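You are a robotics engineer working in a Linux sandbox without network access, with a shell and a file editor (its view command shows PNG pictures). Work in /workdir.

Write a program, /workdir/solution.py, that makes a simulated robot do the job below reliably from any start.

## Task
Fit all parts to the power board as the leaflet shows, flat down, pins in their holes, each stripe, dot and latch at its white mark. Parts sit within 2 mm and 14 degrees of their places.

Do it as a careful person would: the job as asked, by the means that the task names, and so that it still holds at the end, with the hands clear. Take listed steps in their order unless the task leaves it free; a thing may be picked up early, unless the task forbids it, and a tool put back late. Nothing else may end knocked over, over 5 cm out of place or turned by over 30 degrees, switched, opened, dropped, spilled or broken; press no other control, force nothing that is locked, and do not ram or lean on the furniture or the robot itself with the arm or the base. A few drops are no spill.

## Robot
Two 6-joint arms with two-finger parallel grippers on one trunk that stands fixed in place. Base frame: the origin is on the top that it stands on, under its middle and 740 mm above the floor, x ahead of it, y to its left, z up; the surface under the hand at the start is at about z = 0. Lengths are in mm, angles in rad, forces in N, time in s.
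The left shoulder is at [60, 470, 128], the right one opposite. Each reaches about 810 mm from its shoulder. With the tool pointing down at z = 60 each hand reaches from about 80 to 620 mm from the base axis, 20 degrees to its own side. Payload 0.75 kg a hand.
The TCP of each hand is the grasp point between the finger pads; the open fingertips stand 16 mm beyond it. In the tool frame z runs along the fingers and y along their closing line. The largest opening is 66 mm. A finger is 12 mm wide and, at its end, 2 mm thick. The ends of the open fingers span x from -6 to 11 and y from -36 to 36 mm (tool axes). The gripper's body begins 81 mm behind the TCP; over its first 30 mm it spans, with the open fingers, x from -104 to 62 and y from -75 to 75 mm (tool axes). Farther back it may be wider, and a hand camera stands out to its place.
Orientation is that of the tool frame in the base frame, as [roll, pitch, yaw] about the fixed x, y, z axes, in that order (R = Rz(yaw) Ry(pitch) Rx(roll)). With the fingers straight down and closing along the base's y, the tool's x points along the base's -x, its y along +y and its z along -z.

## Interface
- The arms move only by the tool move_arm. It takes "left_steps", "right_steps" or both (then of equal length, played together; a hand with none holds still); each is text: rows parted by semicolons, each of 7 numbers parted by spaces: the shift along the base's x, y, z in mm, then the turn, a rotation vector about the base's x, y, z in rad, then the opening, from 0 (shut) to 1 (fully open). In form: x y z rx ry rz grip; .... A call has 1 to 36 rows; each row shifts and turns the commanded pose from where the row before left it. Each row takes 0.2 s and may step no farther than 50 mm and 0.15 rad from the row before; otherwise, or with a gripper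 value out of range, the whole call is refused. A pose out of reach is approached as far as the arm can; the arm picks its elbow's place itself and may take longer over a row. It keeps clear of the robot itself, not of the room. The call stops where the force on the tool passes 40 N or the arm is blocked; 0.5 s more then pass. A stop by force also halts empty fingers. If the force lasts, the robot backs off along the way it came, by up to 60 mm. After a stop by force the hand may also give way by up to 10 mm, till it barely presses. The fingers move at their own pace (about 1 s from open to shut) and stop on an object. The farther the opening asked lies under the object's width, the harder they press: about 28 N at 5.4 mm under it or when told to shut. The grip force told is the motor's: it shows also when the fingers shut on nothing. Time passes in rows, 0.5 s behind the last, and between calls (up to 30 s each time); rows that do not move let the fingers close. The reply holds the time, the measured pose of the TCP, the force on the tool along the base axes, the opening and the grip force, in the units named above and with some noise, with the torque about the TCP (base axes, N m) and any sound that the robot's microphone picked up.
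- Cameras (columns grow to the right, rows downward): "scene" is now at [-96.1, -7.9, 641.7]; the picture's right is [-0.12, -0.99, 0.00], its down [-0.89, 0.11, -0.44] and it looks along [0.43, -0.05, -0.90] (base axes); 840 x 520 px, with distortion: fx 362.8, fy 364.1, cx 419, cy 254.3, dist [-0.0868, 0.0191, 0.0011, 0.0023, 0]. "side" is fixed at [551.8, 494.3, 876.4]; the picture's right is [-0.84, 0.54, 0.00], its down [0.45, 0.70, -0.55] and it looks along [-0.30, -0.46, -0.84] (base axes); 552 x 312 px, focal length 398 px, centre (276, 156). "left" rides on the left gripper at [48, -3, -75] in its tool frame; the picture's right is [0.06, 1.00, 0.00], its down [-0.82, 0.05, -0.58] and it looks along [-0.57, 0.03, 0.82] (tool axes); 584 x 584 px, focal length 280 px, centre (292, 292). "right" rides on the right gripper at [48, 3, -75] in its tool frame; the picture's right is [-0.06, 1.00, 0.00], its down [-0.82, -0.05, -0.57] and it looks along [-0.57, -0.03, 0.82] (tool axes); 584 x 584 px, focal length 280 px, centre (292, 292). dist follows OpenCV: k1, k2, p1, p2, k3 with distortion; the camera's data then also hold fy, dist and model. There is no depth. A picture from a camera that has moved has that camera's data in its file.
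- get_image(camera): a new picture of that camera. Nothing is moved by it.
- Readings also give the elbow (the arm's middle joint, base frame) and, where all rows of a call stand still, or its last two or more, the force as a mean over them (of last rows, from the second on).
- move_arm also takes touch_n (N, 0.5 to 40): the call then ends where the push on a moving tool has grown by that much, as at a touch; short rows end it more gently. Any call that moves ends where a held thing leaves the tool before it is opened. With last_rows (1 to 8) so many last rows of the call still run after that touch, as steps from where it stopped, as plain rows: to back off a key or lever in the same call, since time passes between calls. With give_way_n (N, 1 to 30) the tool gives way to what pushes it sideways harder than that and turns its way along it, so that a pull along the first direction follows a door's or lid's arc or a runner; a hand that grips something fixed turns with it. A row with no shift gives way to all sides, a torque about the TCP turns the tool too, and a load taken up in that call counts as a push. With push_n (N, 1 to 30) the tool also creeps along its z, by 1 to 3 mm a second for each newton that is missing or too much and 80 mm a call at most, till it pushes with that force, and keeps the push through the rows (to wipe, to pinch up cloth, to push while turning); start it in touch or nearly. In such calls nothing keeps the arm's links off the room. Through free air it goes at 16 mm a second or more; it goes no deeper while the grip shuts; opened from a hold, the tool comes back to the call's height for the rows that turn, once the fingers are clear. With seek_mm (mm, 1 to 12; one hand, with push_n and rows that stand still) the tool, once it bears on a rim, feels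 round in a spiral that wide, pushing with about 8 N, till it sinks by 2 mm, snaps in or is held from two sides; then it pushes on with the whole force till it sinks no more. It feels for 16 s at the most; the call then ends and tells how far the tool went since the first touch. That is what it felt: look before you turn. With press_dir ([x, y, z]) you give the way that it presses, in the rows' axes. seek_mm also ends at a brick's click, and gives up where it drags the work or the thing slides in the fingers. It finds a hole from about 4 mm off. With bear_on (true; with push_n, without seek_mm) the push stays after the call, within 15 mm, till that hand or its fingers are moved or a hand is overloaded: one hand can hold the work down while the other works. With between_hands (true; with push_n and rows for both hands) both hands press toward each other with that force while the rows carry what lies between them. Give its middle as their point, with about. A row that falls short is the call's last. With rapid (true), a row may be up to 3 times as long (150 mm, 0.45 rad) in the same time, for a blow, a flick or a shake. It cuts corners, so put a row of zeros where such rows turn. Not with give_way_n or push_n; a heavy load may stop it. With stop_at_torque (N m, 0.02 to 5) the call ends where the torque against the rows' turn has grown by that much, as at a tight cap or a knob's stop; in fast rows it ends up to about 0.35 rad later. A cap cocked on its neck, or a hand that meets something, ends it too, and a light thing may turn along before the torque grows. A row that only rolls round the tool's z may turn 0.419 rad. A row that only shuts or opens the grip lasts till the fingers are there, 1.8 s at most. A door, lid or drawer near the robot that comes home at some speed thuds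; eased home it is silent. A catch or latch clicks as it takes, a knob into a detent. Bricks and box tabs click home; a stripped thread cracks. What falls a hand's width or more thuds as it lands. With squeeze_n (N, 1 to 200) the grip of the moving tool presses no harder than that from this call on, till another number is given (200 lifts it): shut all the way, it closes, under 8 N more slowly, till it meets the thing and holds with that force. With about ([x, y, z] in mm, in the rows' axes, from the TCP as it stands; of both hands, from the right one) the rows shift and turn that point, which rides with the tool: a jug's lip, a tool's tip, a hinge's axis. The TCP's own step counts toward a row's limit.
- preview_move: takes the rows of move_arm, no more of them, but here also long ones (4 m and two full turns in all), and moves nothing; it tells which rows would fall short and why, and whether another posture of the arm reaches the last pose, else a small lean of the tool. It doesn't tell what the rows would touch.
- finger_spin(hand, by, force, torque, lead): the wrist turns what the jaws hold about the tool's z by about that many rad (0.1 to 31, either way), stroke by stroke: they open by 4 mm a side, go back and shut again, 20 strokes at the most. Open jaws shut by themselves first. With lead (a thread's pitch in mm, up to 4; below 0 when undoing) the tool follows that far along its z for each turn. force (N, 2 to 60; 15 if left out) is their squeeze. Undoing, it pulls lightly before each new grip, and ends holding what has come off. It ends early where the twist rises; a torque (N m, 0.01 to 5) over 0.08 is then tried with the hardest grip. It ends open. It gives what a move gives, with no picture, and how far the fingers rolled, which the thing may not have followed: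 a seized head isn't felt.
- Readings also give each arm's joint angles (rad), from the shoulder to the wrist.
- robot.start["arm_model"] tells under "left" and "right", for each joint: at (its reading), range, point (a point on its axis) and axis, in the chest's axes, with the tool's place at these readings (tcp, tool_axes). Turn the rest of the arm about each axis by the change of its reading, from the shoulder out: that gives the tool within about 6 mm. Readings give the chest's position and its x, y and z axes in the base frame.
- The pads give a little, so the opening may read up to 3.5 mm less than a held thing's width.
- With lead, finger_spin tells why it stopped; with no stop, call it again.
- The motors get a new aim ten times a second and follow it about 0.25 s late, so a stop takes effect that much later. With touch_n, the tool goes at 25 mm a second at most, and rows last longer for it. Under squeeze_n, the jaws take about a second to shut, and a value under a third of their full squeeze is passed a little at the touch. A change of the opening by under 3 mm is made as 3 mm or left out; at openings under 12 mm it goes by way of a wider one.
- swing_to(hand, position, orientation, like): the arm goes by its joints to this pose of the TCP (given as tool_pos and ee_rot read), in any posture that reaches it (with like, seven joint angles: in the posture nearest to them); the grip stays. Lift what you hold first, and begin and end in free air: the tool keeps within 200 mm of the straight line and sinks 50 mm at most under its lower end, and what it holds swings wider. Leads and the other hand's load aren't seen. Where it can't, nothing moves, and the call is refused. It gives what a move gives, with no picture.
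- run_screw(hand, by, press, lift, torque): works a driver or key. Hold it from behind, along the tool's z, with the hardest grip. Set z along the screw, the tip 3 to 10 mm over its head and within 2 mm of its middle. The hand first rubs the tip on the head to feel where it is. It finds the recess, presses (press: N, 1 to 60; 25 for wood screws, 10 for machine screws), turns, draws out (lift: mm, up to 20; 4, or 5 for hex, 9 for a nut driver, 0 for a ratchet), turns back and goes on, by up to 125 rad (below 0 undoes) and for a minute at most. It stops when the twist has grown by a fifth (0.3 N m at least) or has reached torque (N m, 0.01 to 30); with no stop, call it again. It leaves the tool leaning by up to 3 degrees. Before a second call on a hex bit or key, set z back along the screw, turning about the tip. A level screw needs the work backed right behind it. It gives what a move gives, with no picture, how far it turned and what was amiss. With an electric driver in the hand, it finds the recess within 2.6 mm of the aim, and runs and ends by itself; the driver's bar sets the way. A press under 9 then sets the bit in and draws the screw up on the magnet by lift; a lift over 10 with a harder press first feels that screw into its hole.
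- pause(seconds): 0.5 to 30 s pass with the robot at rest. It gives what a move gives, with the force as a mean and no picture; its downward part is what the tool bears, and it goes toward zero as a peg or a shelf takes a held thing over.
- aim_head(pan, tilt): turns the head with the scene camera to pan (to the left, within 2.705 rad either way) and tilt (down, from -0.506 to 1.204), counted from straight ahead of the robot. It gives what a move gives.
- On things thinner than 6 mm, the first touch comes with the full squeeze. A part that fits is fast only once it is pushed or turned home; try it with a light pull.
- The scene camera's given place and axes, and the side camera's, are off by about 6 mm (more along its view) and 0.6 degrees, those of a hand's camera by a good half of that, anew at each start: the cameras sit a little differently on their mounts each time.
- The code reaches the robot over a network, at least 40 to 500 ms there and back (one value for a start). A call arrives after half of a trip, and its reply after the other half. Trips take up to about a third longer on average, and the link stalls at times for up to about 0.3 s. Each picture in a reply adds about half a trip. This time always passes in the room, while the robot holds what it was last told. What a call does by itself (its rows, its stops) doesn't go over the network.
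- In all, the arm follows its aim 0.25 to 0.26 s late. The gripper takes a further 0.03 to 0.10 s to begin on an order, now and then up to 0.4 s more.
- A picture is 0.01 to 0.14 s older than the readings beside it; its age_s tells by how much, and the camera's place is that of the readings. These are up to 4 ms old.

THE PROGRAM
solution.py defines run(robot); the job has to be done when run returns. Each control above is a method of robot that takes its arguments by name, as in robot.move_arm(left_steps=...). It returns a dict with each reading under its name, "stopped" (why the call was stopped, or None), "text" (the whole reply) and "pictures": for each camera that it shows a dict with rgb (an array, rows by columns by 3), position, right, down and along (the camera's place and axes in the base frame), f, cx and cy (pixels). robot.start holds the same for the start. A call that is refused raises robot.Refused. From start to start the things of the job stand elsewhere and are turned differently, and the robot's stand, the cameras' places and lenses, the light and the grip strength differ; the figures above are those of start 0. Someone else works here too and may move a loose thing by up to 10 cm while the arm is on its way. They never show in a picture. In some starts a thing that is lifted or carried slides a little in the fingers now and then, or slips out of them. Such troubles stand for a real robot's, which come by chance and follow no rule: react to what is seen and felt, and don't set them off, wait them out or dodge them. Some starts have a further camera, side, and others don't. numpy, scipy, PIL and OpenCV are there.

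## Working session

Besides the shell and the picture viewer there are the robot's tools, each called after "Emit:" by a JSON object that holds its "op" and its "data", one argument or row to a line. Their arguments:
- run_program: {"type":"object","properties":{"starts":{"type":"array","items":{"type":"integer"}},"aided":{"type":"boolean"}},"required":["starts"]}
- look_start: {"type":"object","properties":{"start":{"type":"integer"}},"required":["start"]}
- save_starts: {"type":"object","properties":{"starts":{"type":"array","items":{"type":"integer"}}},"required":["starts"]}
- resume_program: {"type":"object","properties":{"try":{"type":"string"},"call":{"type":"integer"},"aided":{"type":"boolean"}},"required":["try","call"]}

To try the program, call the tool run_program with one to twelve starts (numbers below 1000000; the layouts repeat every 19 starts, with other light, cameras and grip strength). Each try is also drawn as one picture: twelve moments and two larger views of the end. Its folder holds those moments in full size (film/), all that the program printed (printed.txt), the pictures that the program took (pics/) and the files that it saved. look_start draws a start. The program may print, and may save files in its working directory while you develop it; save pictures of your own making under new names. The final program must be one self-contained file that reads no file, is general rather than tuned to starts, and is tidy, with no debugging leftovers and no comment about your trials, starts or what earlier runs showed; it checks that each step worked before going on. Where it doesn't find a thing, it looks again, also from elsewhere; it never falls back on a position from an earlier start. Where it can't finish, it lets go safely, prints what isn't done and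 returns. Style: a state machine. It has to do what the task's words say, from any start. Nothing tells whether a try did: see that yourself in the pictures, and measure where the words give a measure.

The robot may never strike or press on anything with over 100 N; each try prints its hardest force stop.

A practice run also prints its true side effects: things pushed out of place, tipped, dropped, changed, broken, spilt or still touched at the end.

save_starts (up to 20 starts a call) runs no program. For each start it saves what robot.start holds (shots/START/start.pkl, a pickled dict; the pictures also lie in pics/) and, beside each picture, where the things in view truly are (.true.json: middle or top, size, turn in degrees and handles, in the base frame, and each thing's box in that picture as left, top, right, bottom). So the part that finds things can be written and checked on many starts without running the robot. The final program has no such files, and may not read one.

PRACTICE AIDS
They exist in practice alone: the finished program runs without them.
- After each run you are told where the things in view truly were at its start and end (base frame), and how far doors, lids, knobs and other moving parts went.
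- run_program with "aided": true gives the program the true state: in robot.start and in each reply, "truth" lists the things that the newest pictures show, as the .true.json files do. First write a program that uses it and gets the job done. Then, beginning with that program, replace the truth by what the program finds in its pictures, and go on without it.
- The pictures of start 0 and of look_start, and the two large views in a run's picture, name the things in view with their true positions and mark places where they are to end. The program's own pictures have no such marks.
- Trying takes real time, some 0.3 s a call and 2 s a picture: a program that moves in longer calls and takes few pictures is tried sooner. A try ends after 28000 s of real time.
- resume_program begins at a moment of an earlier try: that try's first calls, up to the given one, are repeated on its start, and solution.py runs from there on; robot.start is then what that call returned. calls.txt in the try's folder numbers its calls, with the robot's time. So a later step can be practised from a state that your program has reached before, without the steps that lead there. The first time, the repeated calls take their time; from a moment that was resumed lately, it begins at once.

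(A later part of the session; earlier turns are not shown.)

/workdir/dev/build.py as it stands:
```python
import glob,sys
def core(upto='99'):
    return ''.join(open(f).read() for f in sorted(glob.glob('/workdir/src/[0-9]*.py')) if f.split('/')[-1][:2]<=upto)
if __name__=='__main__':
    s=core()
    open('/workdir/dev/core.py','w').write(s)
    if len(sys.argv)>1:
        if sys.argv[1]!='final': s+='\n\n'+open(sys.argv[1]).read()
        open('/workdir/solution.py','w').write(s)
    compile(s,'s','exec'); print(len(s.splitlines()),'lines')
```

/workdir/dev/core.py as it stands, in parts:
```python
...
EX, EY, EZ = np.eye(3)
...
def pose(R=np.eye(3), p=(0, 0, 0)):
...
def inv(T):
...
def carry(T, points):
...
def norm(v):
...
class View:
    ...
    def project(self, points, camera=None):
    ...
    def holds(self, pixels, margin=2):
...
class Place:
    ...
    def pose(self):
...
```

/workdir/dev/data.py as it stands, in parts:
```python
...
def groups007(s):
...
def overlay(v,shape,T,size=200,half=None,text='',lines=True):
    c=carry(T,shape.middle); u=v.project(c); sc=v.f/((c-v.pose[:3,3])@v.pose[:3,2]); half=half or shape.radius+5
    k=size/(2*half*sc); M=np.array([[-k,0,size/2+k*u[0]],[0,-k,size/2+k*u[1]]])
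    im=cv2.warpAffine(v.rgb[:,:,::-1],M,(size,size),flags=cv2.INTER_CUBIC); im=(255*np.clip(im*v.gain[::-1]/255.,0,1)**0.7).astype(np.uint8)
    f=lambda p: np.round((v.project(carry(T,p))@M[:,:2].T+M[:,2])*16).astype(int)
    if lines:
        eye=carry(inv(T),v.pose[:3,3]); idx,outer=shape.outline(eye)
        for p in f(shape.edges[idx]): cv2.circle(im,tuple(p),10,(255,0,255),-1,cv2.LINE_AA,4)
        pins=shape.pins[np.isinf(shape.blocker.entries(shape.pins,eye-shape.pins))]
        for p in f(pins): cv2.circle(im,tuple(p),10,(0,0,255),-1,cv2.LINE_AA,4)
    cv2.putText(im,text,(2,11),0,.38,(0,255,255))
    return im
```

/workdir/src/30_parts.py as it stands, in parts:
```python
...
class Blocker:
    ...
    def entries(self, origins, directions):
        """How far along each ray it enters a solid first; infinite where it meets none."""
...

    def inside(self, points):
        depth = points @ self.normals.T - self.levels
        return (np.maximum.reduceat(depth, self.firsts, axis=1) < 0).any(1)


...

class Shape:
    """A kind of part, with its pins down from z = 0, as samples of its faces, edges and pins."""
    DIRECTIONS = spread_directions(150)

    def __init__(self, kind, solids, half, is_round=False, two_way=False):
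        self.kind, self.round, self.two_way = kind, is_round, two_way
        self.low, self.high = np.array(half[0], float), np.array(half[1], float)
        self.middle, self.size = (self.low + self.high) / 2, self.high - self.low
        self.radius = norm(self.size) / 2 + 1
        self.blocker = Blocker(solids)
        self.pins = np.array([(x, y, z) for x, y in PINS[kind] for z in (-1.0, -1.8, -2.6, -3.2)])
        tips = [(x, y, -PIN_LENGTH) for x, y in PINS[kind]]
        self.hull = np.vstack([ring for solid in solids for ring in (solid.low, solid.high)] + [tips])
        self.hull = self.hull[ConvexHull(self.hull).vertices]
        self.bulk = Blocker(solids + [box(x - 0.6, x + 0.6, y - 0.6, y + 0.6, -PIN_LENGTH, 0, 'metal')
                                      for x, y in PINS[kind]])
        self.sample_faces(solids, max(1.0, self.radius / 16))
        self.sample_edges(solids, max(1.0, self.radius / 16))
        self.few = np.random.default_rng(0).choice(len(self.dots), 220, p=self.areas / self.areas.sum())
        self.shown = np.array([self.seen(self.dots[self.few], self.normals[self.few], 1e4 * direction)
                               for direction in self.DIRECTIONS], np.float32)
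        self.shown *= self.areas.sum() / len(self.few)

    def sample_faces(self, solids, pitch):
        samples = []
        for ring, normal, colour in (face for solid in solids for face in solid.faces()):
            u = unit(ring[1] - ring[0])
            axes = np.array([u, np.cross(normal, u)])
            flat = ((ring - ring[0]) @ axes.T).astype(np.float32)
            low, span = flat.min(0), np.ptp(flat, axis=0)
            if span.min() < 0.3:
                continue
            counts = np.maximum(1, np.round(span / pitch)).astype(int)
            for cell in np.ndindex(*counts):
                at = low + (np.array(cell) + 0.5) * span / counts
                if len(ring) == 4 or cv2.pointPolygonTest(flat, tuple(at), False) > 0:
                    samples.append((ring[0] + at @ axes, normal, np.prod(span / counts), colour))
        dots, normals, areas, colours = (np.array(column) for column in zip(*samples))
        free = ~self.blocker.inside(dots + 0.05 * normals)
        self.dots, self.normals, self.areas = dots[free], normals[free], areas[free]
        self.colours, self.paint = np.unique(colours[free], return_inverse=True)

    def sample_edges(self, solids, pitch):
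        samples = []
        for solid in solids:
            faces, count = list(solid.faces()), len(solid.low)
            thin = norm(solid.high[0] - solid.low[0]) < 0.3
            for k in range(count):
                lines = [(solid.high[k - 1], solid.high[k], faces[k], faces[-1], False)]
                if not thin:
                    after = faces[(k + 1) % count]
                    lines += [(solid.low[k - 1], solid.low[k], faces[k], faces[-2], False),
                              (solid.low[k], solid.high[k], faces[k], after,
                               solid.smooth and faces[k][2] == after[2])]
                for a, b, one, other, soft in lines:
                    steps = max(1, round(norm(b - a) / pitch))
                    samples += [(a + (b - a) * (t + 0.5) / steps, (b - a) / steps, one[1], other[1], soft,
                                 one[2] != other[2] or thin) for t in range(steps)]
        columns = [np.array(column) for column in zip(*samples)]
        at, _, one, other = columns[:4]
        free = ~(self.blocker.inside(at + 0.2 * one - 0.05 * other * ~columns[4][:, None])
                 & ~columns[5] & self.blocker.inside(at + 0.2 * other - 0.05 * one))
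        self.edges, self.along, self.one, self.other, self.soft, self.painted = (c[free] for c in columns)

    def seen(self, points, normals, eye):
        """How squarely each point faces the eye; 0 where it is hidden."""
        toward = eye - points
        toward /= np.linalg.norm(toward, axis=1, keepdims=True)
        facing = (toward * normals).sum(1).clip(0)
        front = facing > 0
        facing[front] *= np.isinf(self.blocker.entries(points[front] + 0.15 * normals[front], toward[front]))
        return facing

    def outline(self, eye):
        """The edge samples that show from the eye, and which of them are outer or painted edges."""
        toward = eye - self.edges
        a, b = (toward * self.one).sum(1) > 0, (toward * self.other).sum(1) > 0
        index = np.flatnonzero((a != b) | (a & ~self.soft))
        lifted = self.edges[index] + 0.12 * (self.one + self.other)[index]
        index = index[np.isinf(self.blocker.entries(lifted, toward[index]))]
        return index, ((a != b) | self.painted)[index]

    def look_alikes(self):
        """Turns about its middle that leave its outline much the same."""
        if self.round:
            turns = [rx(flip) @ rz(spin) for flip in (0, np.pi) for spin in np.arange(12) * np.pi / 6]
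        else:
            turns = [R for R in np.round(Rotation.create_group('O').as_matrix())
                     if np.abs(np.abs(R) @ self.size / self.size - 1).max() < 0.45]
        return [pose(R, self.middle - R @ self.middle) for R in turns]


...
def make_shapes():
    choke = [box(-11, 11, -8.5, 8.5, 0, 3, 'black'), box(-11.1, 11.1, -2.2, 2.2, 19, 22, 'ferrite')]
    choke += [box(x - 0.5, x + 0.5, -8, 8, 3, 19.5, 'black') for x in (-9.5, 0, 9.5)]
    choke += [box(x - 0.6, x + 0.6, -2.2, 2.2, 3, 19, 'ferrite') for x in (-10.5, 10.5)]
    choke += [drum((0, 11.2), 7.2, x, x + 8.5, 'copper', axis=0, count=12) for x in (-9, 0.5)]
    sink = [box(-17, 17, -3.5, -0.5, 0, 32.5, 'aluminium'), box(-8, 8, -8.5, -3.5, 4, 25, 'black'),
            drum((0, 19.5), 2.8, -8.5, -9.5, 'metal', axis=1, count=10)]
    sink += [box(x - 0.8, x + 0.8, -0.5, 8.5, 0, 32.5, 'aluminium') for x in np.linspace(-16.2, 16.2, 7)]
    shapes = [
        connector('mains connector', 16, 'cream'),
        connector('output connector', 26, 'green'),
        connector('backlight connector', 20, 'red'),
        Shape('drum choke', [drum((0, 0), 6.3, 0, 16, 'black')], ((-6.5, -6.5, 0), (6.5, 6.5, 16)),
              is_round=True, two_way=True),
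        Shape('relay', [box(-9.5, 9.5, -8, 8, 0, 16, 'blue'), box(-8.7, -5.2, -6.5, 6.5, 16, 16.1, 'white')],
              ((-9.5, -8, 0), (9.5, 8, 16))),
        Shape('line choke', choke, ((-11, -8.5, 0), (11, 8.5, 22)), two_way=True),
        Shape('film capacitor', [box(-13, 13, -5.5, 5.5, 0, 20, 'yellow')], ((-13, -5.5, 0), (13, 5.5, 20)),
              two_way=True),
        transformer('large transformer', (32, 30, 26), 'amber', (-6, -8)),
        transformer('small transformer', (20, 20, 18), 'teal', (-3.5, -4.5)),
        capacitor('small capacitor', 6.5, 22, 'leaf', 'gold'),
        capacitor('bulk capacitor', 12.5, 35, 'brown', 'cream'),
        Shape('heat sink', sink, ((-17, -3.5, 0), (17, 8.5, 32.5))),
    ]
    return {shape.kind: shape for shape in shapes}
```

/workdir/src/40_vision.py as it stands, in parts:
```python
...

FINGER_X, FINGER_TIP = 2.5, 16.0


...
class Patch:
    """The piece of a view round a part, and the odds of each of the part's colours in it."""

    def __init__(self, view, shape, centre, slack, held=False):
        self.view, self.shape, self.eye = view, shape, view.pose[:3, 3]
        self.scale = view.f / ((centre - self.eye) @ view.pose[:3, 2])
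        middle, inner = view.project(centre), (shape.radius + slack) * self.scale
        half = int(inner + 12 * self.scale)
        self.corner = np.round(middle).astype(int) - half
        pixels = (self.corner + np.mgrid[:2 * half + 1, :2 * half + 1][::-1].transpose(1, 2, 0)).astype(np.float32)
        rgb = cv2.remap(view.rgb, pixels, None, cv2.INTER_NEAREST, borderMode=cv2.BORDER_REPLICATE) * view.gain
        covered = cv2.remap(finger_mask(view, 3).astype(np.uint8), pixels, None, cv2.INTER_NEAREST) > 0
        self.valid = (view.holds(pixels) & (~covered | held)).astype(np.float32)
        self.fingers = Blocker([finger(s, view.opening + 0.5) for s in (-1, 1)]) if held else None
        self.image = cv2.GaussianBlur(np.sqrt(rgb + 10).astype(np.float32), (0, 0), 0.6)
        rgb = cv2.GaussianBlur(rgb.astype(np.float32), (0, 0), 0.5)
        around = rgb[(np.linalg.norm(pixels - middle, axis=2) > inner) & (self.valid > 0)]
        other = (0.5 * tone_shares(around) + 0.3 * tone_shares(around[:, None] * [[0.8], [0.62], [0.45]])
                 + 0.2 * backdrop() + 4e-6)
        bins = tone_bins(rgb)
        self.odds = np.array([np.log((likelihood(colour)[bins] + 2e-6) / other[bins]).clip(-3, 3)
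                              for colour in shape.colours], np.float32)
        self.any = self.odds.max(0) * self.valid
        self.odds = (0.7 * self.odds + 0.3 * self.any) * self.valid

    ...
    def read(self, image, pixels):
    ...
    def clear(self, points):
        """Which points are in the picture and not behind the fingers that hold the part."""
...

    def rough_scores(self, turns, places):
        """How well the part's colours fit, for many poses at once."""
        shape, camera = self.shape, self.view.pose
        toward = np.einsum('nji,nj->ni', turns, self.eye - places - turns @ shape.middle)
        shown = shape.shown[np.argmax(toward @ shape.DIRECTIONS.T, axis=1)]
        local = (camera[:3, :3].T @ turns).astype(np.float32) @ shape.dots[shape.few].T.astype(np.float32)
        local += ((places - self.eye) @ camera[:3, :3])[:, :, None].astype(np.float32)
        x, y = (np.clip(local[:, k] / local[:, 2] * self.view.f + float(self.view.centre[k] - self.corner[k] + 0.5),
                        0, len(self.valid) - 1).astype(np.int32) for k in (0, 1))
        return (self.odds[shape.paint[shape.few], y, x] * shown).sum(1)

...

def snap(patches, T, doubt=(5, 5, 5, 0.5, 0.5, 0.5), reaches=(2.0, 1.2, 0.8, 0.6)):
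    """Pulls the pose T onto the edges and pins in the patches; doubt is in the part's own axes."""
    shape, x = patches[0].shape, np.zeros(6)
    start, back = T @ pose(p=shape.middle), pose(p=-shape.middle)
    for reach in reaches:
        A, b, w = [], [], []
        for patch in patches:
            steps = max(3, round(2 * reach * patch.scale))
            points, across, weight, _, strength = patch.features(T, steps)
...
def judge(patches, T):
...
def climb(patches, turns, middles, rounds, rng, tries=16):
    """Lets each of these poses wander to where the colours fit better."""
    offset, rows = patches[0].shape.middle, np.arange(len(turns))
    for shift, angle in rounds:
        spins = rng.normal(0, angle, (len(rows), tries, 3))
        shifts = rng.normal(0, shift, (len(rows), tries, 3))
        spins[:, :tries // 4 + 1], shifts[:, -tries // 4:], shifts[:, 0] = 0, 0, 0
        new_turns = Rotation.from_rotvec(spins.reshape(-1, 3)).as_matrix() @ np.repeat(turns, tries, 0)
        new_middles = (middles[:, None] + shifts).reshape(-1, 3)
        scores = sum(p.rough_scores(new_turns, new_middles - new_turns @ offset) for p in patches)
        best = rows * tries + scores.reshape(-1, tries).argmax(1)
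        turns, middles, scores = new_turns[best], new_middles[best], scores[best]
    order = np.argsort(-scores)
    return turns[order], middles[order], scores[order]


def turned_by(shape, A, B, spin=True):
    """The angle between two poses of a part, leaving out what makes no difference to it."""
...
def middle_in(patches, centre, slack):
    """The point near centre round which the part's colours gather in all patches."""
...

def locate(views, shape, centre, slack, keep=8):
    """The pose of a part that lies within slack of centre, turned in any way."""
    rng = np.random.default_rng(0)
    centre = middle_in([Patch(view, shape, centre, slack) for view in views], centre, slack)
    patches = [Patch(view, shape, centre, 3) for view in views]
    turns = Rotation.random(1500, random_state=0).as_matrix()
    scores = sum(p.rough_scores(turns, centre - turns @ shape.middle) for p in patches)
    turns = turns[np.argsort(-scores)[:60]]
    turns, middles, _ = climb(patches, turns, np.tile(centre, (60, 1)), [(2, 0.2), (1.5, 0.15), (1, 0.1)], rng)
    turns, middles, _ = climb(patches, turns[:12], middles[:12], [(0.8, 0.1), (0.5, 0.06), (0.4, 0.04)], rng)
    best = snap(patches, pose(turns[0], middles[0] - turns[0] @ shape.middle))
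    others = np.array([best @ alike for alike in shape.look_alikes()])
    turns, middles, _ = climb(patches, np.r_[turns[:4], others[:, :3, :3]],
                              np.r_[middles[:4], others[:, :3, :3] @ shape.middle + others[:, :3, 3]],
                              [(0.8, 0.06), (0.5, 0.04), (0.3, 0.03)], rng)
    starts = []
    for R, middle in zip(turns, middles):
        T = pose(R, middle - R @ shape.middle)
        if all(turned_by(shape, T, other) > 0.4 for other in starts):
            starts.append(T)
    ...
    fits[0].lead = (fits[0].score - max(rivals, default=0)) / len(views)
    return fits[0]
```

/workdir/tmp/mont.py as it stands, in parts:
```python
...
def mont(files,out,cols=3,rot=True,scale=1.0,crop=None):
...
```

View /workdir/tmp/hs.png

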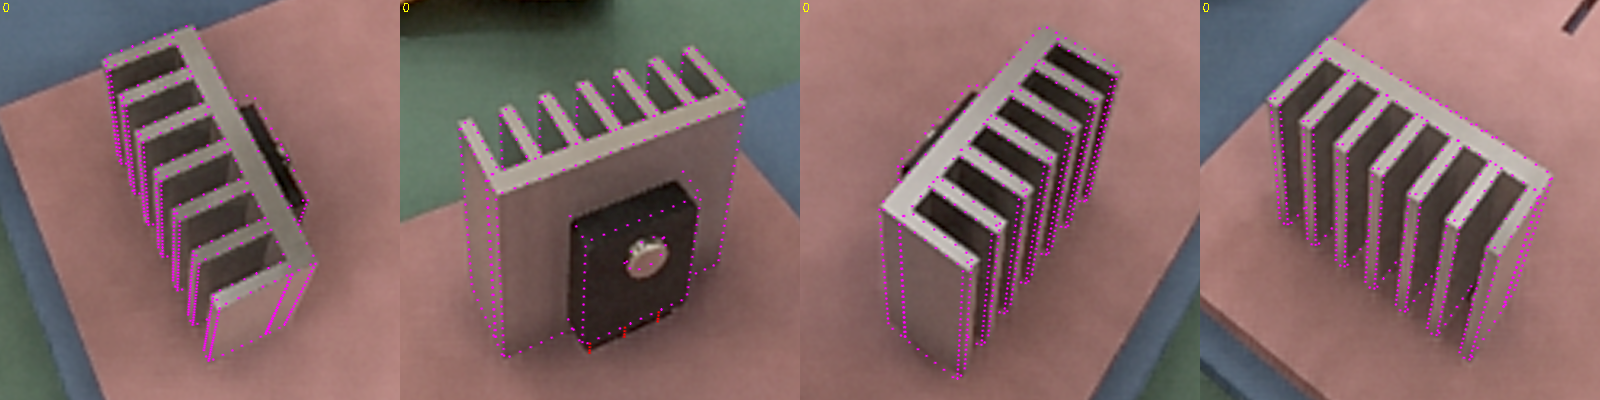

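```bash
cd /workdir/dev; export PYTHONPATH=.:$PYTHONPATH; python3 - <<'E'
f='../src/30_parts.py'; s=open(f).read()
s=s.replace("0, 32.5, 'alu","0, 32.3, 'alu").replace("(17, 8.5, 32.5)","(17, 8.5, 32.3)").replace("-3.5, 4, 25, 'black'","-3.5, 3.5, 24.3, 'black'")
s=s.replace("""    def inside(self, points):
        depth = points @ self.normals.T - self.levels
        return (np.maximum.reduceat(depth, self.firsts, axis=1) < 0).any(1)
""","""    def inside(self, points, skin=0.0):
        \"\"\"For each point and solid, whether the point lies in the solid.\"\"\"
        return np.maximum.reduceat(points @ self.normals.T - self.levels, self.firsts, axis=1) < skin
""")
s=s.replace("free = ~self.blocker.inside(dots + 0.05 * normals)","free = ~self.blocker.inside(dots + 0.05 * normals).any(1)")
a=s.index("        self.few = np.random"); b=s.index("    def sample_faces")
s=s[:a]+"""        self.few = even_pick(self.areas, 200)
        self.sketches = [np.array(column) for column in zip(*map(self.sketch, self.DIRECTIONS))]

"""+s[b:]
a=s.index("    def sample_edges"); b=s.index("    def look_alikes")
s=s[:a]+'''    def sample_edges(self, solids, pitch):
        samples = []
        for number, solid in enumerate(solids):
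            faces, count = list(solid.faces()), len(solid.low)
            thin = norm(solid.high[0] - solid.low[0]) < 0.3
            for k in range(count):
                lines = [(solid.high[k - 1], solid.high[k], faces[k], faces[-1], False)]
                if not thin:
                    after = faces[(k + 1) % count]
                    lines += [(solid.low[k - 1], solid.low[k], faces[k], faces[-2], False),
                              (solid.low[k], solid.high[k], faces[k], after,
                               solid.smooth and faces[k][2] == after[2])]
                for a, b, one, other, soft in lines:
                    steps = max(1, round(norm(b - a) / pitch))
                    samples += [(a + (b - a) * (t + 0.5) / steps, (b - a) / steps, one[1], other[1], soft,
                                 one[2] != other[2] or thin, number) for t in range(steps)]
        *columns, owner = (np.array(column) for column in zip(*samples))
        colours = np.array([solid.sides[0] for solid in solids])
        met = self.blocker.inside(columns[0], 0.02) & (owner[:, None] != np.arange(len(solids)))
        seam = (met & (colours[owner, None] == colours)).any(1) & ~columns[5]
        self.edges, self.along, self.one, self.other, self.soft, self.painted = (c[~seam] for c in columns)

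    def seen(self, points, normals, eye):
        """How squarely each point faces the eye; 0 where it is hidden."""
        toward = eye - points
        toward /= np.linalg.norm(toward, axis=1, keepdims=True)
        facing = (toward * normals).sum(1).clip(0)
        front = facing > 0
        facing[front] *= np.isinf(self.blocker.entries(points[front] + 0.15 * normals[front], toward[front]))
        return facing

    def lines(self, eye):
        """The edge and pin samples that show from the eye: places, directions, weights, which are pins."""
        toward = eye - self.edges
        toward /= np.linalg.norm(toward, axis=1, keepdims=True)
        a, b = (toward * self.one).sum(1) > 0, (toward * self.other).sum(1) > 0
        index = np.flatnonzero((a != b) | (a & ~self.soft))
        lifted = self.edges + 0.12 * (a[:, None] * self.one + b[:, None] * self.other) + 0.2 * toward
        index = index[np.isinf(self.blocker.entries(lifted[index], toward[index]))]
        pins = self.pins[np.isinf(self.blocker.entries(self.pins, eye - self.pins))]
        weight = np.r_[np.where((a != b) | self.painted, 1, 0.4)[index], np.full(len(pins), 3.0)]
        return (np.vstack([self.edges[index], pins]), np.vstack([self.along[index], np.tile(EZ, (len(pins), 1))]),
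                weight, np.arange(len(weight)) >= len(index))

    def sketch(self, direction):
        """A few samples that stand for the part's look from a direction."""
        normals, eye = self.normals[self.few], 1e4 * direction
        free = (self.seen(self.dots[self.few], normals, eye) > 0) | (normals @ direction <= 0)
        points, along, weight, _ = self.lines(eye)
        weight = weight * np.linalg.norm(np.cross(along, direction), axis=1)
        some = even_pick(weight, 80)
        return (free, points[some].T.astype(np.float32), along[some].T.astype(np.float32),
                weight.sum() / len(some))

'''+s[b:]
s=s.replace('''class Shape:
''','''def even_pick(weights, count):
    total = np.cumsum(weights)
    return np.searchsorted(total, (np.arange(count) * 0.618034 + 0.3) % 1 * total[-1])


class Shape:
''')
open(f,'w').write(s)

f='../src/40_vision.py'; s=open(f).read()
a=s.index("    def rough_scores"); b=s.index("def snap")
s=s[:a]+'''    @functools.cached_property
    def strokes(self):
        """How near each pixel is to an edge, for eight directions of the edge."""
        dx, dy = (cv2.Sobel(self.image, -1, k, 1 - k, ksize=1) for k in (1, 0))
        angles = np.arange(8) * np.pi / 8
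        maps = np.array([np.linalg.norm(math.cos(a) * dy - math.sin(a) * dx, axis=2) for a in angles])
        maps = (maps - 0.7 * np.roll(maps, 4, 0)).clip(0, 1)
        kernel = np.ones((3, 3), np.uint8)
        return np.array([cv2.GaussianBlur(cv2.dilate(m, kernel), (0, 0), 0.5 * self.scale) - 0.3
                         for m in maps]) * self.valid

    def rough_scores(self, turns, middles):
        """How well the part's colours and edges fit, for many poses at once."""
        shape, camera = self.shape, self.view.pose
        toward = np.einsum('nji,nj->ni', turns, self.eye - middles)
        toward /= np.linalg.norm(toward, axis=1, keepdims=True)
        free, edges, along, share = (s[np.argmax(toward @ shape.DIRECTIONS.T, axis=1)] for s in shape.sketches)
        R = (camera[:3, :3].T @ turns).astype(np.float32)
        origin = ((middles - turns @ shape.middle - self.eye) @ camera[:3, :3])[:, :, None].astype(np.float32)

        def cells(local):
            return (np.clip(local[:, k] / local[:, 2] * self.view.f + float(self.view.centre[k] - self.corner[k] + 0.5),
                            0, len(self.valid) - 1).astype(np.int32) for k in (0, 1))

        x, y = cells(R @ shape.dots[shape.few].T.astype(np.float32) + origin)
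        shown = free * (toward @ shape.normals[shape.few].T).clip(0) * (shape.areas.sum() / len(shape.few))
        colours = (self.odds[shape.paint[shape.few], y, x] * shown).sum(1)
        local, along = R @ edges + origin, R @ along
        x, y = cells(local)
        along = along[:, :2] * local[:, 2:] - local[:, :2] * along[:, 2:]
        way = (np.arctan2(along[:, 1], along[:, 0]) * (8 / np.pi) + 16.5).astype(np.int32) % 8
        return colours + EDGE_WORTH * share * self.strokes[way, y, x].sum(1)

    def features(self, T, reach):
        """The edges and pins that show at the pose T, and how strong such a line is across each."""
        points, along, weight, is_pin = self.shape.lines(carry(inv(T), self.eye))
        points = carry(T, points)
        pixels = self.pixels(points)
        along = self.pixels(points + along @ T[:3, :3].T) - pixels
        length = np.linalg.norm(along, axis=1) + 1e-6
        across = along[:, ::-1] * [1, -1] / length[:, None]
        weight = weight * np.maximum(length / self.scale, 0.5 * is_pin) * self.clear(points)
        weight[is_pin & (points[:, 2] < self.floor + 0.5)] = 0
        beside = max(2, round(2.4 * self.scale))
        steps = 0.5 * np.arange(-reach - beside, reach + beside + 1)
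        profile = self.read(self.image, pixels[:, None] + steps[:, None] * across[:, None])
        count = 2 * reach + 1

        def shifted(by):
            return profile[:, beside + by:beside + by + count]

        edge = np.linalg.norm(shifted(2) - shifted(-2), axis=2)
        ridge = np.sqrt(((shifted(0) - shifted(beside)) * (shifted(0) - shifted(-beside))).sum(2).clip(0))
        return points, across, weight, is_pin, np.where(is_pin[:, None], ridge, edge)

    def score(self, T):
        """How well colours, edges and pins fit at the pose T, and the area (mm2) that shows."""
        shape = self.shape
        dots = carry(T, shape.dots)
        shown = shape.seen(shape.dots, shape.normals, carry(inv(T), self.eye)) * shape.areas * self.clear(dots)
        pixels = self.pixels(dots)[None]
        odds = np.array([self.read(odds, pixels)[0] for odds in self.odds])[shape.paint, np.arange(len(dots))]
        _, _, weight, is_pin, strength = self.features(T, 1)
        lines = np.minimum(strength.max(1) / np.where(is_pin, 1.2, 1.0), 1) - 0.4
        return shown @ odds + EDGE_WORTH * weight @ (lines * np.where(is_pin, 1.5, 1)), shown.sum()


'''+s[b:]
s=s.replace("FINGER_X, FINGER_TIP = 2.5, 16.0","FINGER_X, FINGER_TIP = 2.5, 16.0\nEDGE_WORTH = 5.0  # of a millimetre of edge, against a square millimetre of colour")
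s=s.replace("slack, held=False):\n        self.view, self.shape, self.eye = view, shape, view.pose[:3, 3]","slack, floor=-10.0, held=False):\n        self.view, self.shape, self.eye, self.floor = view, shape, view.pose[:3, 3], floor")
s=s.replace("    offset, rows = patches[0].shape.middle, np.arange(len(turns))","    rows = np.arange(len(turns))").replace("p.rough_scores(new_turns, new_middles - new_turns @ offset)","p.rough_scores(new_turns, new_middles)")
a=s.index("def locate")
s=s[:a]+'''def locate(views, shape, centre, slack, floor=-10.0):
    """The pose of a part that lies within slack of centre, turned in any way."""
    rng = np.random.default_rng(0)
    centre = middle_in([Patch(view, shape, centre, slack) for view in views], centre, slack)
    patches = [Patch(view, shape, centre, 4, floor) for view in views]
    scale = max(1.0, shape.radius / 16)

    def best_of(turns, middles, keep):
        """The first of these poses that differ, as many as keep."""
        poses = []
        for R, middle in zip(turns, middles):
            T = pose(R, middle - R @ shape.middle)
            if len(poses) < keep and all(turned_by(shape, T, other) > 0.4 for other in poses):
                poses.append(T)
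        return np.array(poses)

    def split(poses):
        return poses[:, :3, :3], poses[:, :3, :3] @ shape.middle + poses[:, :3, 3]

    turns = Rotation.random(int(1500 * scale ** 2), random_state=0).as_matrix()
    middles = centre + rng.normal(0, 3 * (scale - 1), (len(turns), 3))
    order = np.argsort(-sum(p.rough_scores(turns, middles) for p in patches))[:int(60 * scale ** 2)]
    found = climb(patches, turns[order], middles[order], [(2 * scale, 0.2), (1.5, 0.15), (1, 0.1)], rng)
    found = climb(patches, *split(best_of(*found, 12)), [(1, 0.1), (0.8, 0.08), (0.5, 0.05), (0.4, 0.04)], rng)
    first = best_of(*found, 4)
    others = np.r_[first, [snap(patches, first[0]) @ alike for alike in shape.look_alikes]]
    found = climb(patches, *split(others), [(1, 0.08), (0.8, 0.06), (0.5, 0.04), (0.3, 0.03)], rng)
    fits = [judge(patches, snap(patches, T)) for T in best_of(*found, 6)]
    best = max(fits, key=lambda fit: fit.score)
    fits += [judge(patches, best.pose @ alike) for alike in shape.look_alikes]
    best = max(fits, key=lambda fit: fit.score)
    best = judge(patches, snap(patches, best.pose))
    rivals = [fit.score for fit in fits if turned_by(shape, fit.pose, best.pose, spin=False) > 0.6]
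    best.lead = (best.score - max(rivals, default=0)) / len(views)
    return best
'''
s=s.replace("    return turns[order], middles[order], scores[order]","    return turns[order], middles[order]")
open(f,'w').write(s)
f='../src/30_parts.py'; s=open(f).read()
s=s.replace("    def look_alikes","    @functools.cached_property\n    def look_alikes")
open(f,'w').write(s)
f='data.py'; s=open(f).read()
a=s.index("        eye=carry(inv(T)"); b=s.index("    cv2.putText")
s=s[:a]+"""        pts,_,w,pin=shape.lines(carry(inv(T),v.pose[:3,3]))
        for p,i in zip(f(pts),pin): cv2.circle(im,tuple(p),10,(0,0,255) if i else (255,0,255),-1,cv2.LINE_AA,4)
"""+s[b:]
open(f,'w').write(s)
E
python3 build.py; cat > ../tmp/f1.py <<'E'
from data import *
t=time.time(); SH=make_shapes(); print('shapes',time.time()-t)
out=[]
for s in (1,8,17,0):
    ims=[]
    for kind,c,V in groups007(s):
        if len(sys.argv)>1 and not any(kind.startswith(a) for a in sys.argv[1:]): continue
        sh=SH[kind]; t=time.time()
        V=[v for v in V if v.holds(v.project(c),20)]
        f=locate(V,sh,c,24 if kind in('heat sink','bulk capacitor') else 8); T=f.pose
        print(s,kind[:12],len(V),'q %.2f lead %.0f'%(f.quality,f.lead),(carry(T,sh.middle-[0,0,2])-c).round(1),'tilt %.1f'%np.degrees(np.arccos(T[2,2])),'low %.1f'%carry(T,sh.hull)[:,2].min(),'%.1fs'%(time.time()-t))
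        out.append((s,kind,T,f.quality))
        ims+=[overlay(v,sh,T,text=f'{kind[:9]} {f.quality:.1f}') for v in V]+[np.zeros((200,200,3),np.uint8)]*(4-len(V))
    mont(ims,f'../tmp/fit{s}.png',8,rot=False)
if len(sys.argv)==1: pickle.dump(out,open('../tmp/fits.pkl','wb'))
E
python3 ../tmp/f1.py
```

```text
1035 lines
shapes 1.1013829708099365
1 mains connec 4 q 4.40 lead 28 [-0.9  0.2  1.2] tilt 70.2 low -0.2 0.6s
1 relay 4 q 2.28 lead 250 [-0.3  0.2  0. ] tilt 2.9 low -0.2 0.7s
1 film capacit 4 q 2.59 lead 85 [ 0.7 -0.3  0.5] tilt 65.2 low 0.1 0.4s
1 film capacit 4 q 3.06 lead 35 [-0.5 -0.2 -0.7] tilt 0.8 low 9.2 0.4s
1 line choke 4 q 3.05 lead 645 [-0.2 -0.   1.3] tilt 0.6 low 11.2 1.3s
1 small transf 4 q 2.84 lead 86 [-0.  -0.7  0.4] tilt 1.1 low 10.2 1.1s
1 large transf 4 q 2.75 lead 12 [ 0.4 -0.8  1.5] tilt 2.3 low 10.0 1.4s
1 heat sink 4 q 2.53 lead 129 [-3.3 -0.2 -2.6] tilt 6.9 low 5.0 1.0s
1 bulk capacit 4 q 3.53 lead 161 [  6.2 -15.2  -0.4] tilt 90.6 low -1.2 1.0s
1 output conne 4 q 2.36 lead 68 [-1.1 -0.   0.1] tilt 0.7 low 9.0 0.5s
1 backlight co 4 q 3.76 lead 10 [-0.2  0.4  1.3] tilt 72.8 low -0.1 0.5s
1 drum choke 4 q 3.27 lead 119 [ 0.5  0.2 -1.2] tilt 94.1 low 6.8 0.6s
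1 small capaci 2 q 2.73 lead 39 [-0.4  0.4 -1. ] tilt 92.6 low -1.1 0.4s
1 small capaci 4 q 2.86 lead 161 [-0.1 -0.1  0.2] tilt 90.6 low 7.6 0.7s
1 small capaci 4 q 3.26 lead 123 [-0.6 -0.1 -1.1] tilt 102.6 low -2.3 0.7s
1 small capaci 4 q 2.10 lead 126 [-0.1 -0.3  0.8] tilt 119.2 low 0.7 0.7s
1 heat sink 4 q 1.24 lead 660 [10.6 -7.6 -5. ] tilt 100.1 low 1.0 0.9s
8 mains connec 4 q 4.16 lead -3 [-1.  -0.7  1.7] tilt 95.0 low 1.0 0.5s
8 relay 2 q 3.09 lead 149 [-1.6 -2.4 -0.5] tilt 5.3 low -1.2 0.3s
8 film capacit 4 q 3.11 lead 108 [-1.1 -0.4  0.4] tilt 89.2 low 0.8 0.4s
8 film capacit 4 q 3.51 lead 25 [-1.3  0.3  1. ] tilt 179.3 low 0.9 0.4s
8 line choke 4 q 3.39 lead 349 [0.1 0.9 0.9] tilt 60.5 low 0.9 1.2s
8 small transf 4 q 3.40 lead 73 [-0.4  0.7  1. ] tilt 0.9 low 8.9 1.1s
8 large transf 4 q 2.77 lead 47 [-0.7  0.4 -0.6] tilt 2.7 low 8.7 1.5s
8 heat sink 4 q 3.60 lead 396 [-0.8  1.4 -1. ] tilt 88.6 low 1.5 1.0s
8 bulk capacit 4 q 2.49 lead 916 [-2.4 -6.4  0.8] tilt 0.7 low 11.3 1.1s
8 output conne 4 q 4.04 lead 48 [ 0.3  0.1 -1.1] tilt 94.5 low -1.1 0.4s
8 backlight co 3 q 3.74 lead 24 [ 0.5 -1.2  1.7] tilt 74.3 low 0.4 0.3s
8 drum choke 4 q 3.78 lead 134 [ 0.3 -0.3 -0.1] tilt 90.6 low -0.5 0.6s
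8 small capaci 3 q 2.99 lead 104 [-0.3 -0.2 -0.9] tilt 94.9 low -1.5 0.5s
8 small capaci 4 q 1.84 lead 89 [2.8 2.5 3.6] tilt 79.0 low 9.5 0.7s
8 small capaci 4 q 3.33 lead 327 [ 0.4 -0.2 -2.4] tilt 31.4 low -2.5 0.7s
8 small capaci 4 q 2.69 lead 36 [ 1.3 -0.6 -0.4] tilt 72.3 low 0.7 0.7s
8 heat sink 4 q 0.15 lead 62 [  5.7 -40.6   3.2] tilt 139.7 low 5.8 0.9s
17 mains connec 4 q 3.75 lead 73 [-0.5  1.4 -0.4] tilt 0.7 low 9.5 0.5s
17 relay 4 q 2.86 lead 177 [ 0.3 -0.4 -1.2] tilt 2.9 low -1.5 0.6s
17 film capacit 4 q 3.28 lead 123 [-0.4 -0.4 -0.3] tilt 92.7 low 7.6 0.5s
17 film capacit 4 q 2.51 lead 40 [-0.8  0.4 -0.3] tilt 0.5 low 9.6 0.5s
17 line choke 4 q 2.95 lead 616 [-0.5  0.2  1. ] tilt 1.5 low 10.8 1.3s
17 small transf 4 q 3.29 lead -7 [1.1 0.5 0.1] tilt 83.1 low -0.5 1.0s
17 large transf 4 q 2.67 lead 30 [-0.4 -0.2  0. ] tilt 0.6 low 9.9 1.4s
17 heat sink 4 q 2.78 lead 779 [-0.7  0.7 -2. ] tilt 90.1 low 8.9 0.9s
17 bulk capacit 4 q 3.59 lead 113 [14.4 -0.1  0.6] tilt 91.0 low -0.3 0.9s
17 output conne 4 q 3.97 lead -36 [ 1.5 -0.   1.7] tilt 94.8 low 2.9 0.5s
17 backlight co 2 q 4.22 lead 5 [ 1.5 -0.9  1. ] tilt 76.6 low -0.2 0.3s
17 drum choke 4 q 1.78 lead 31 [ 0.7 -0.3 -0.3] tilt 1.4 low 9.6 0.6s
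17 small capaci 4 q 2.41 lead 88 [ 0.  -0.5 -2.7] tilt 98.9 low 2.9 0.7s
17 small capaci 4 q 2.71 lead 304 [ 0.6 -0.1 -0.4] tilt 2.1 low 8.5 0.7s
17 small capaci 4 q 2.67 lead 304 [ 1.   0.2 -1.5] tilt 1.1 low 8.4 0.7s
17 small capaci 4 q 2.69 lead 342 [ 1.1 -0.5 -1.7] tilt 0.9 low 8.3 0.7s
17 heat sink 4 q 1.92 lead 517 [ 3.8 -6.  -2.7] tilt 91.6 low 8.7 0.9s
0 mains connec 4 q 4.31 lead 52 [-0.1  0.1  1.3] tilt 66.3 low -0.3 0.5s
0 relay 2 q 2.69 lead 83 [0.8 0.7 0.3] tilt 2.7 low -0.1 0.3s
0 film capacit 4 q 3.45 lead 159 [ 0.2 -0.  -0.1] tilt 91.7 low 7.9 0.4s
0 film capacit 4 q 3.09 lead 40 [-0.1  0.6 -0.2] tilt 37.7 low -0.9 0.4s
0 line choke 4 q 3.10 lead 650 [0.2 0.1 0.9] tilt 2.1 low 10.7 1.2s
0 small transf 4 q 3.30 lead 52 [ 0.1 -0.2  0.4] tilt 2.1 low 10.2 1.0s
0 large transf 4 q -2.76 lead 35 [ 27.7 -12.4  19. ] tilt 90.5 low 26.6 1.2s
0 heat sink 4 q 1.31 lead 10 [ 3.5  2.4 -1. ] tilt 9.1 low 7.0 0.9s
0 bulk capacit 4 q 2.93 lead 409 [-4.7 -5.3  5.5] tilt 105.5 low 2.2 0.9s
0 output conne 4 q 3.64 lead -26 [-0.6  0.3  1.8] tilt 93.1 low 0.3 0.4s
0 backlight co 3 q 3.56 lead 20 [ 0.1 -0.6  1. ] tilt 70.2 low -0.8 0.3s
0 drum choke 4 q 3.58 lead 129 [-0.6 -0.4  0.2] tilt 89.5 low 7.8 0.6s
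0 small capaci 2 q 2.18 lead 159 [ 0.2  0.7 -0.9] tilt 91.7 low -0.8 0.4s
0 small capaci 4 q 1.57 lead 115 [ 0.  -1.8 -0.5] tilt 178.4 low -0.8 0.7s
0 small capaci 4 q 1.95 lead 88 [-0.7  0.2 -0.6] tilt 99.4 low 5.8 0.7s
0 small capaci 4 q 2.47 lead 112 [ 0.4  0.2 -1.1] tilt 99.1 low -3.6 0.7s
0 heat sink 4 q 2.62 lead 617 [-9.5 -0.6 -7.3] tilt 82.4 low 2.9 1.0s
```

```bash
cd /workdir/dev; export PYTHONPATH=.:$PYTHONPATH; cat > ../tmp/f4.py <<'E'
from data import *
SH=make_shapes(); F=pickle.load(open('../tmp/fits.pkl','rb'))
G={s:groups007(s) for s in (1,8,17,0)}; items=[(s,i,g) for s in G for i,g in enumerate(G[s])]
ims=[]
for a in sys.argv[1:]:
    s,i=map(int,a.split(':'))
    (s_,kind,T,q),(_,_,(kind2,c,V))=[(f,it) for f,it in zip(F,items) if it[0]==s and it[1]==i][0]
    sh=SH[kind]; V=[v for v in V if v.holds(v.project(c),20)]
    P=[Patch(v,sh,carry(T,sh.middle),4) for v in V]; T=snap(P,snap(P,T)); f=judge(P,T); print(a,kind,f.quality,carry(T,sh.hull)[:,2].min(),np.degrees(np.arccos(T[2,2])))
    ims+=[overlay(v,sh,T,size=400,half=sh.radius+1,text=f'{a}') for v in V]+[np.zeros((400,400,3),np.uint8)]*(4-len(V))
mont(ims,'../tmp/z.png',4,rot=False)
E
python3 ../tmp/f4.py 17:13 0:15 8:8 17:11
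```

```text
17:13 small capacitor 2.7470229003798154 8.500989070459362 2.050229844328936
0:15 small capacitor 2.4911337713748005 -3.5472631389399334 99.01592766257176
8:8 bulk capacitor 2.514090960600731 11.296263789703676 0.7355502657872957
17:11 drum choke 1.7926657245587265 9.658531803540194 1.449858396761272
```

View /workdir/tmp/z.png

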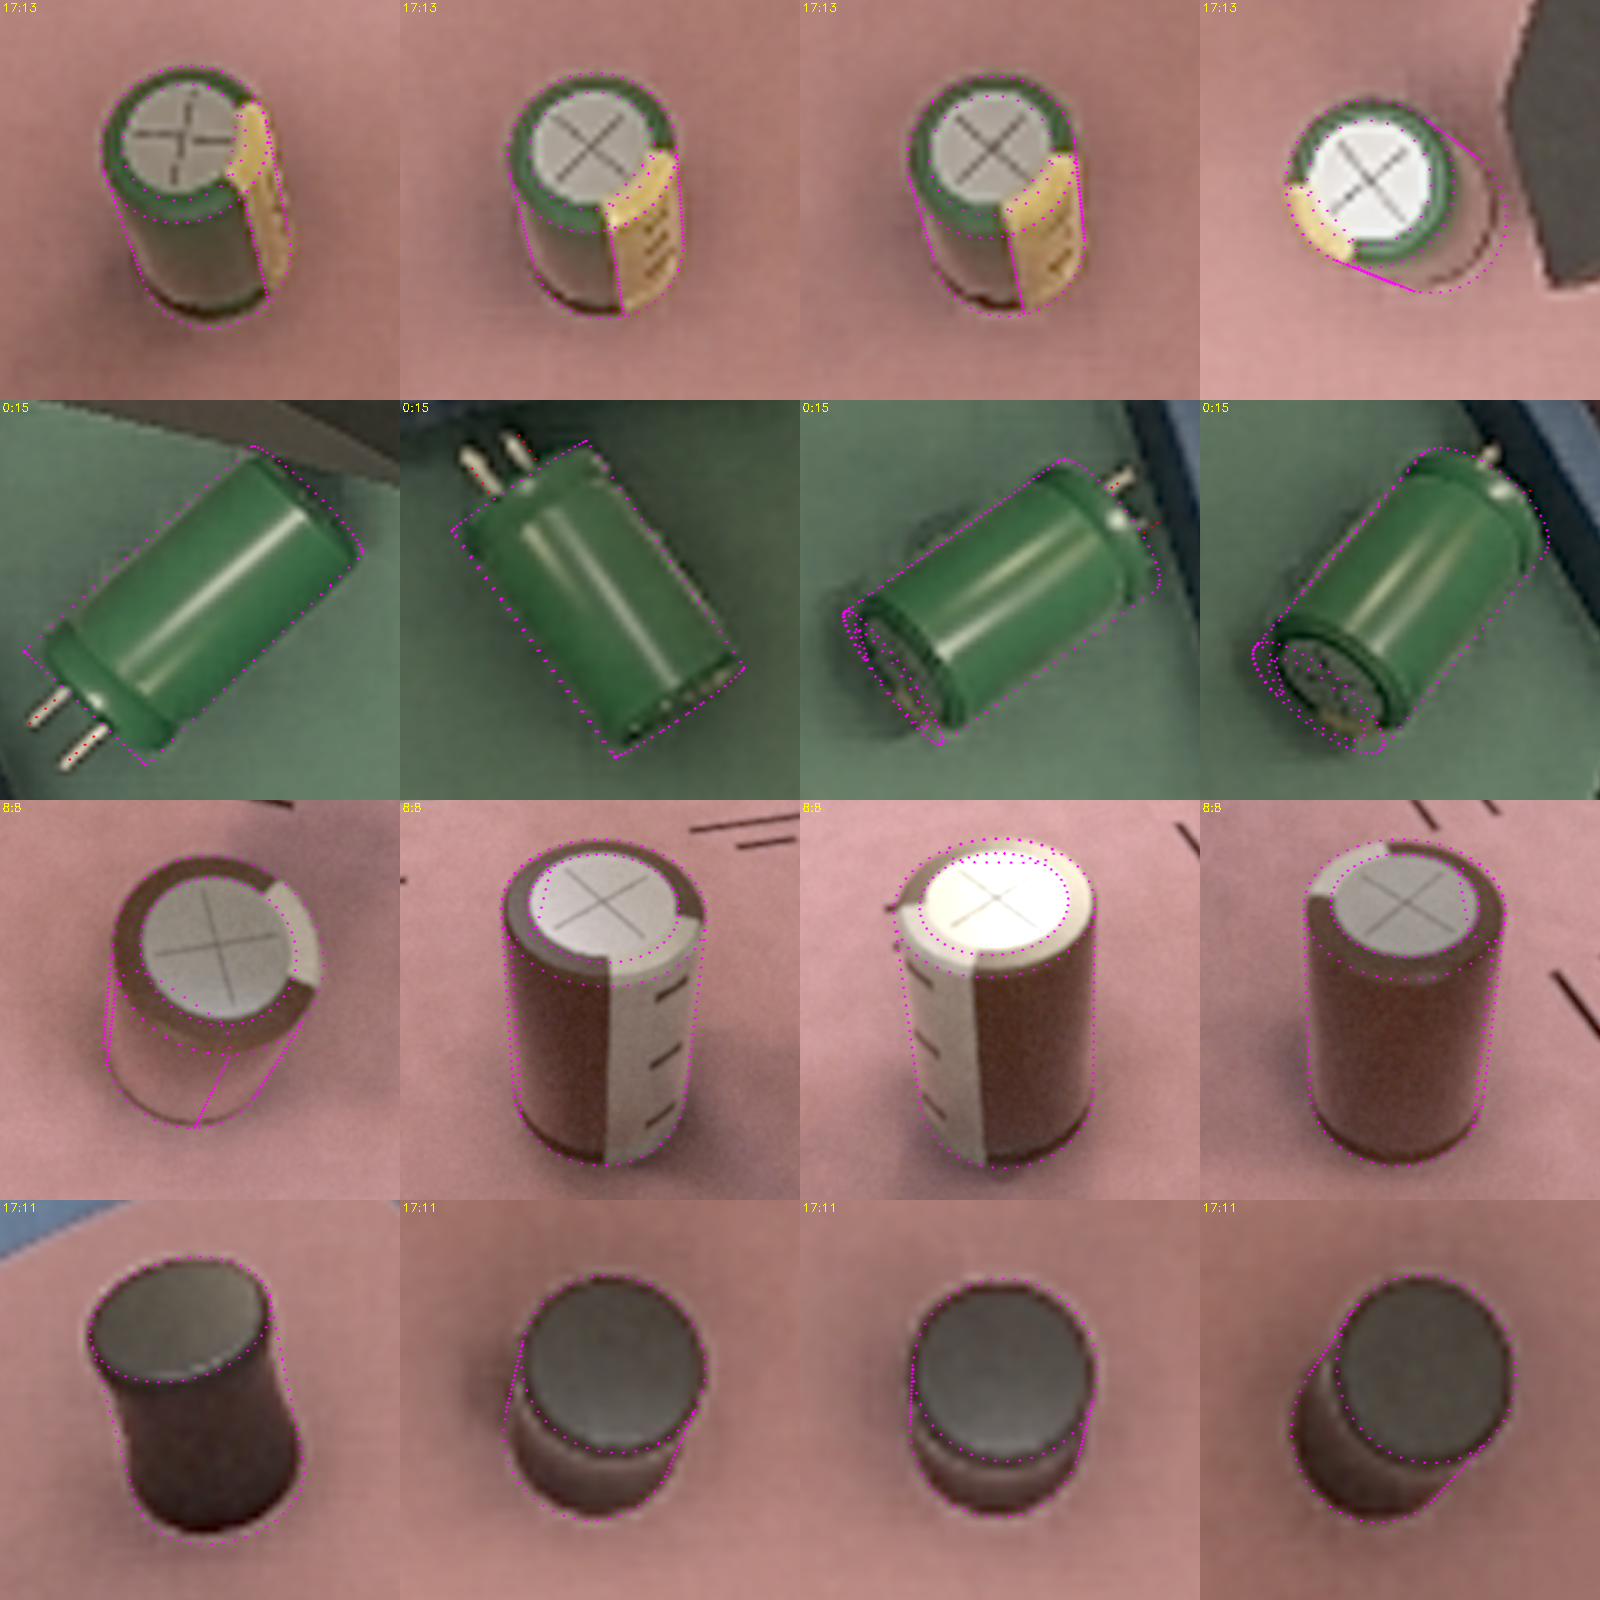

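```bash
cd /workdir/dev; export PYTHONPATH=.:$PYTHONPATH; python3 ../tmp/f4.py 17:6 17:5 0:5 8:4
```

```text
17:6 large transformer 2.7080159177300667 9.882897898751022 0.6355959453900212
17:5 small transformer 3.215288410950574 -0.5613775533927381 84.34549898979753
0:5 small transformer 3.2910119603134094 10.163060870778109 2.1085654645460465
8:4 line choke 3.378909046502115 0.9235870839992772 60.531027977667435
```

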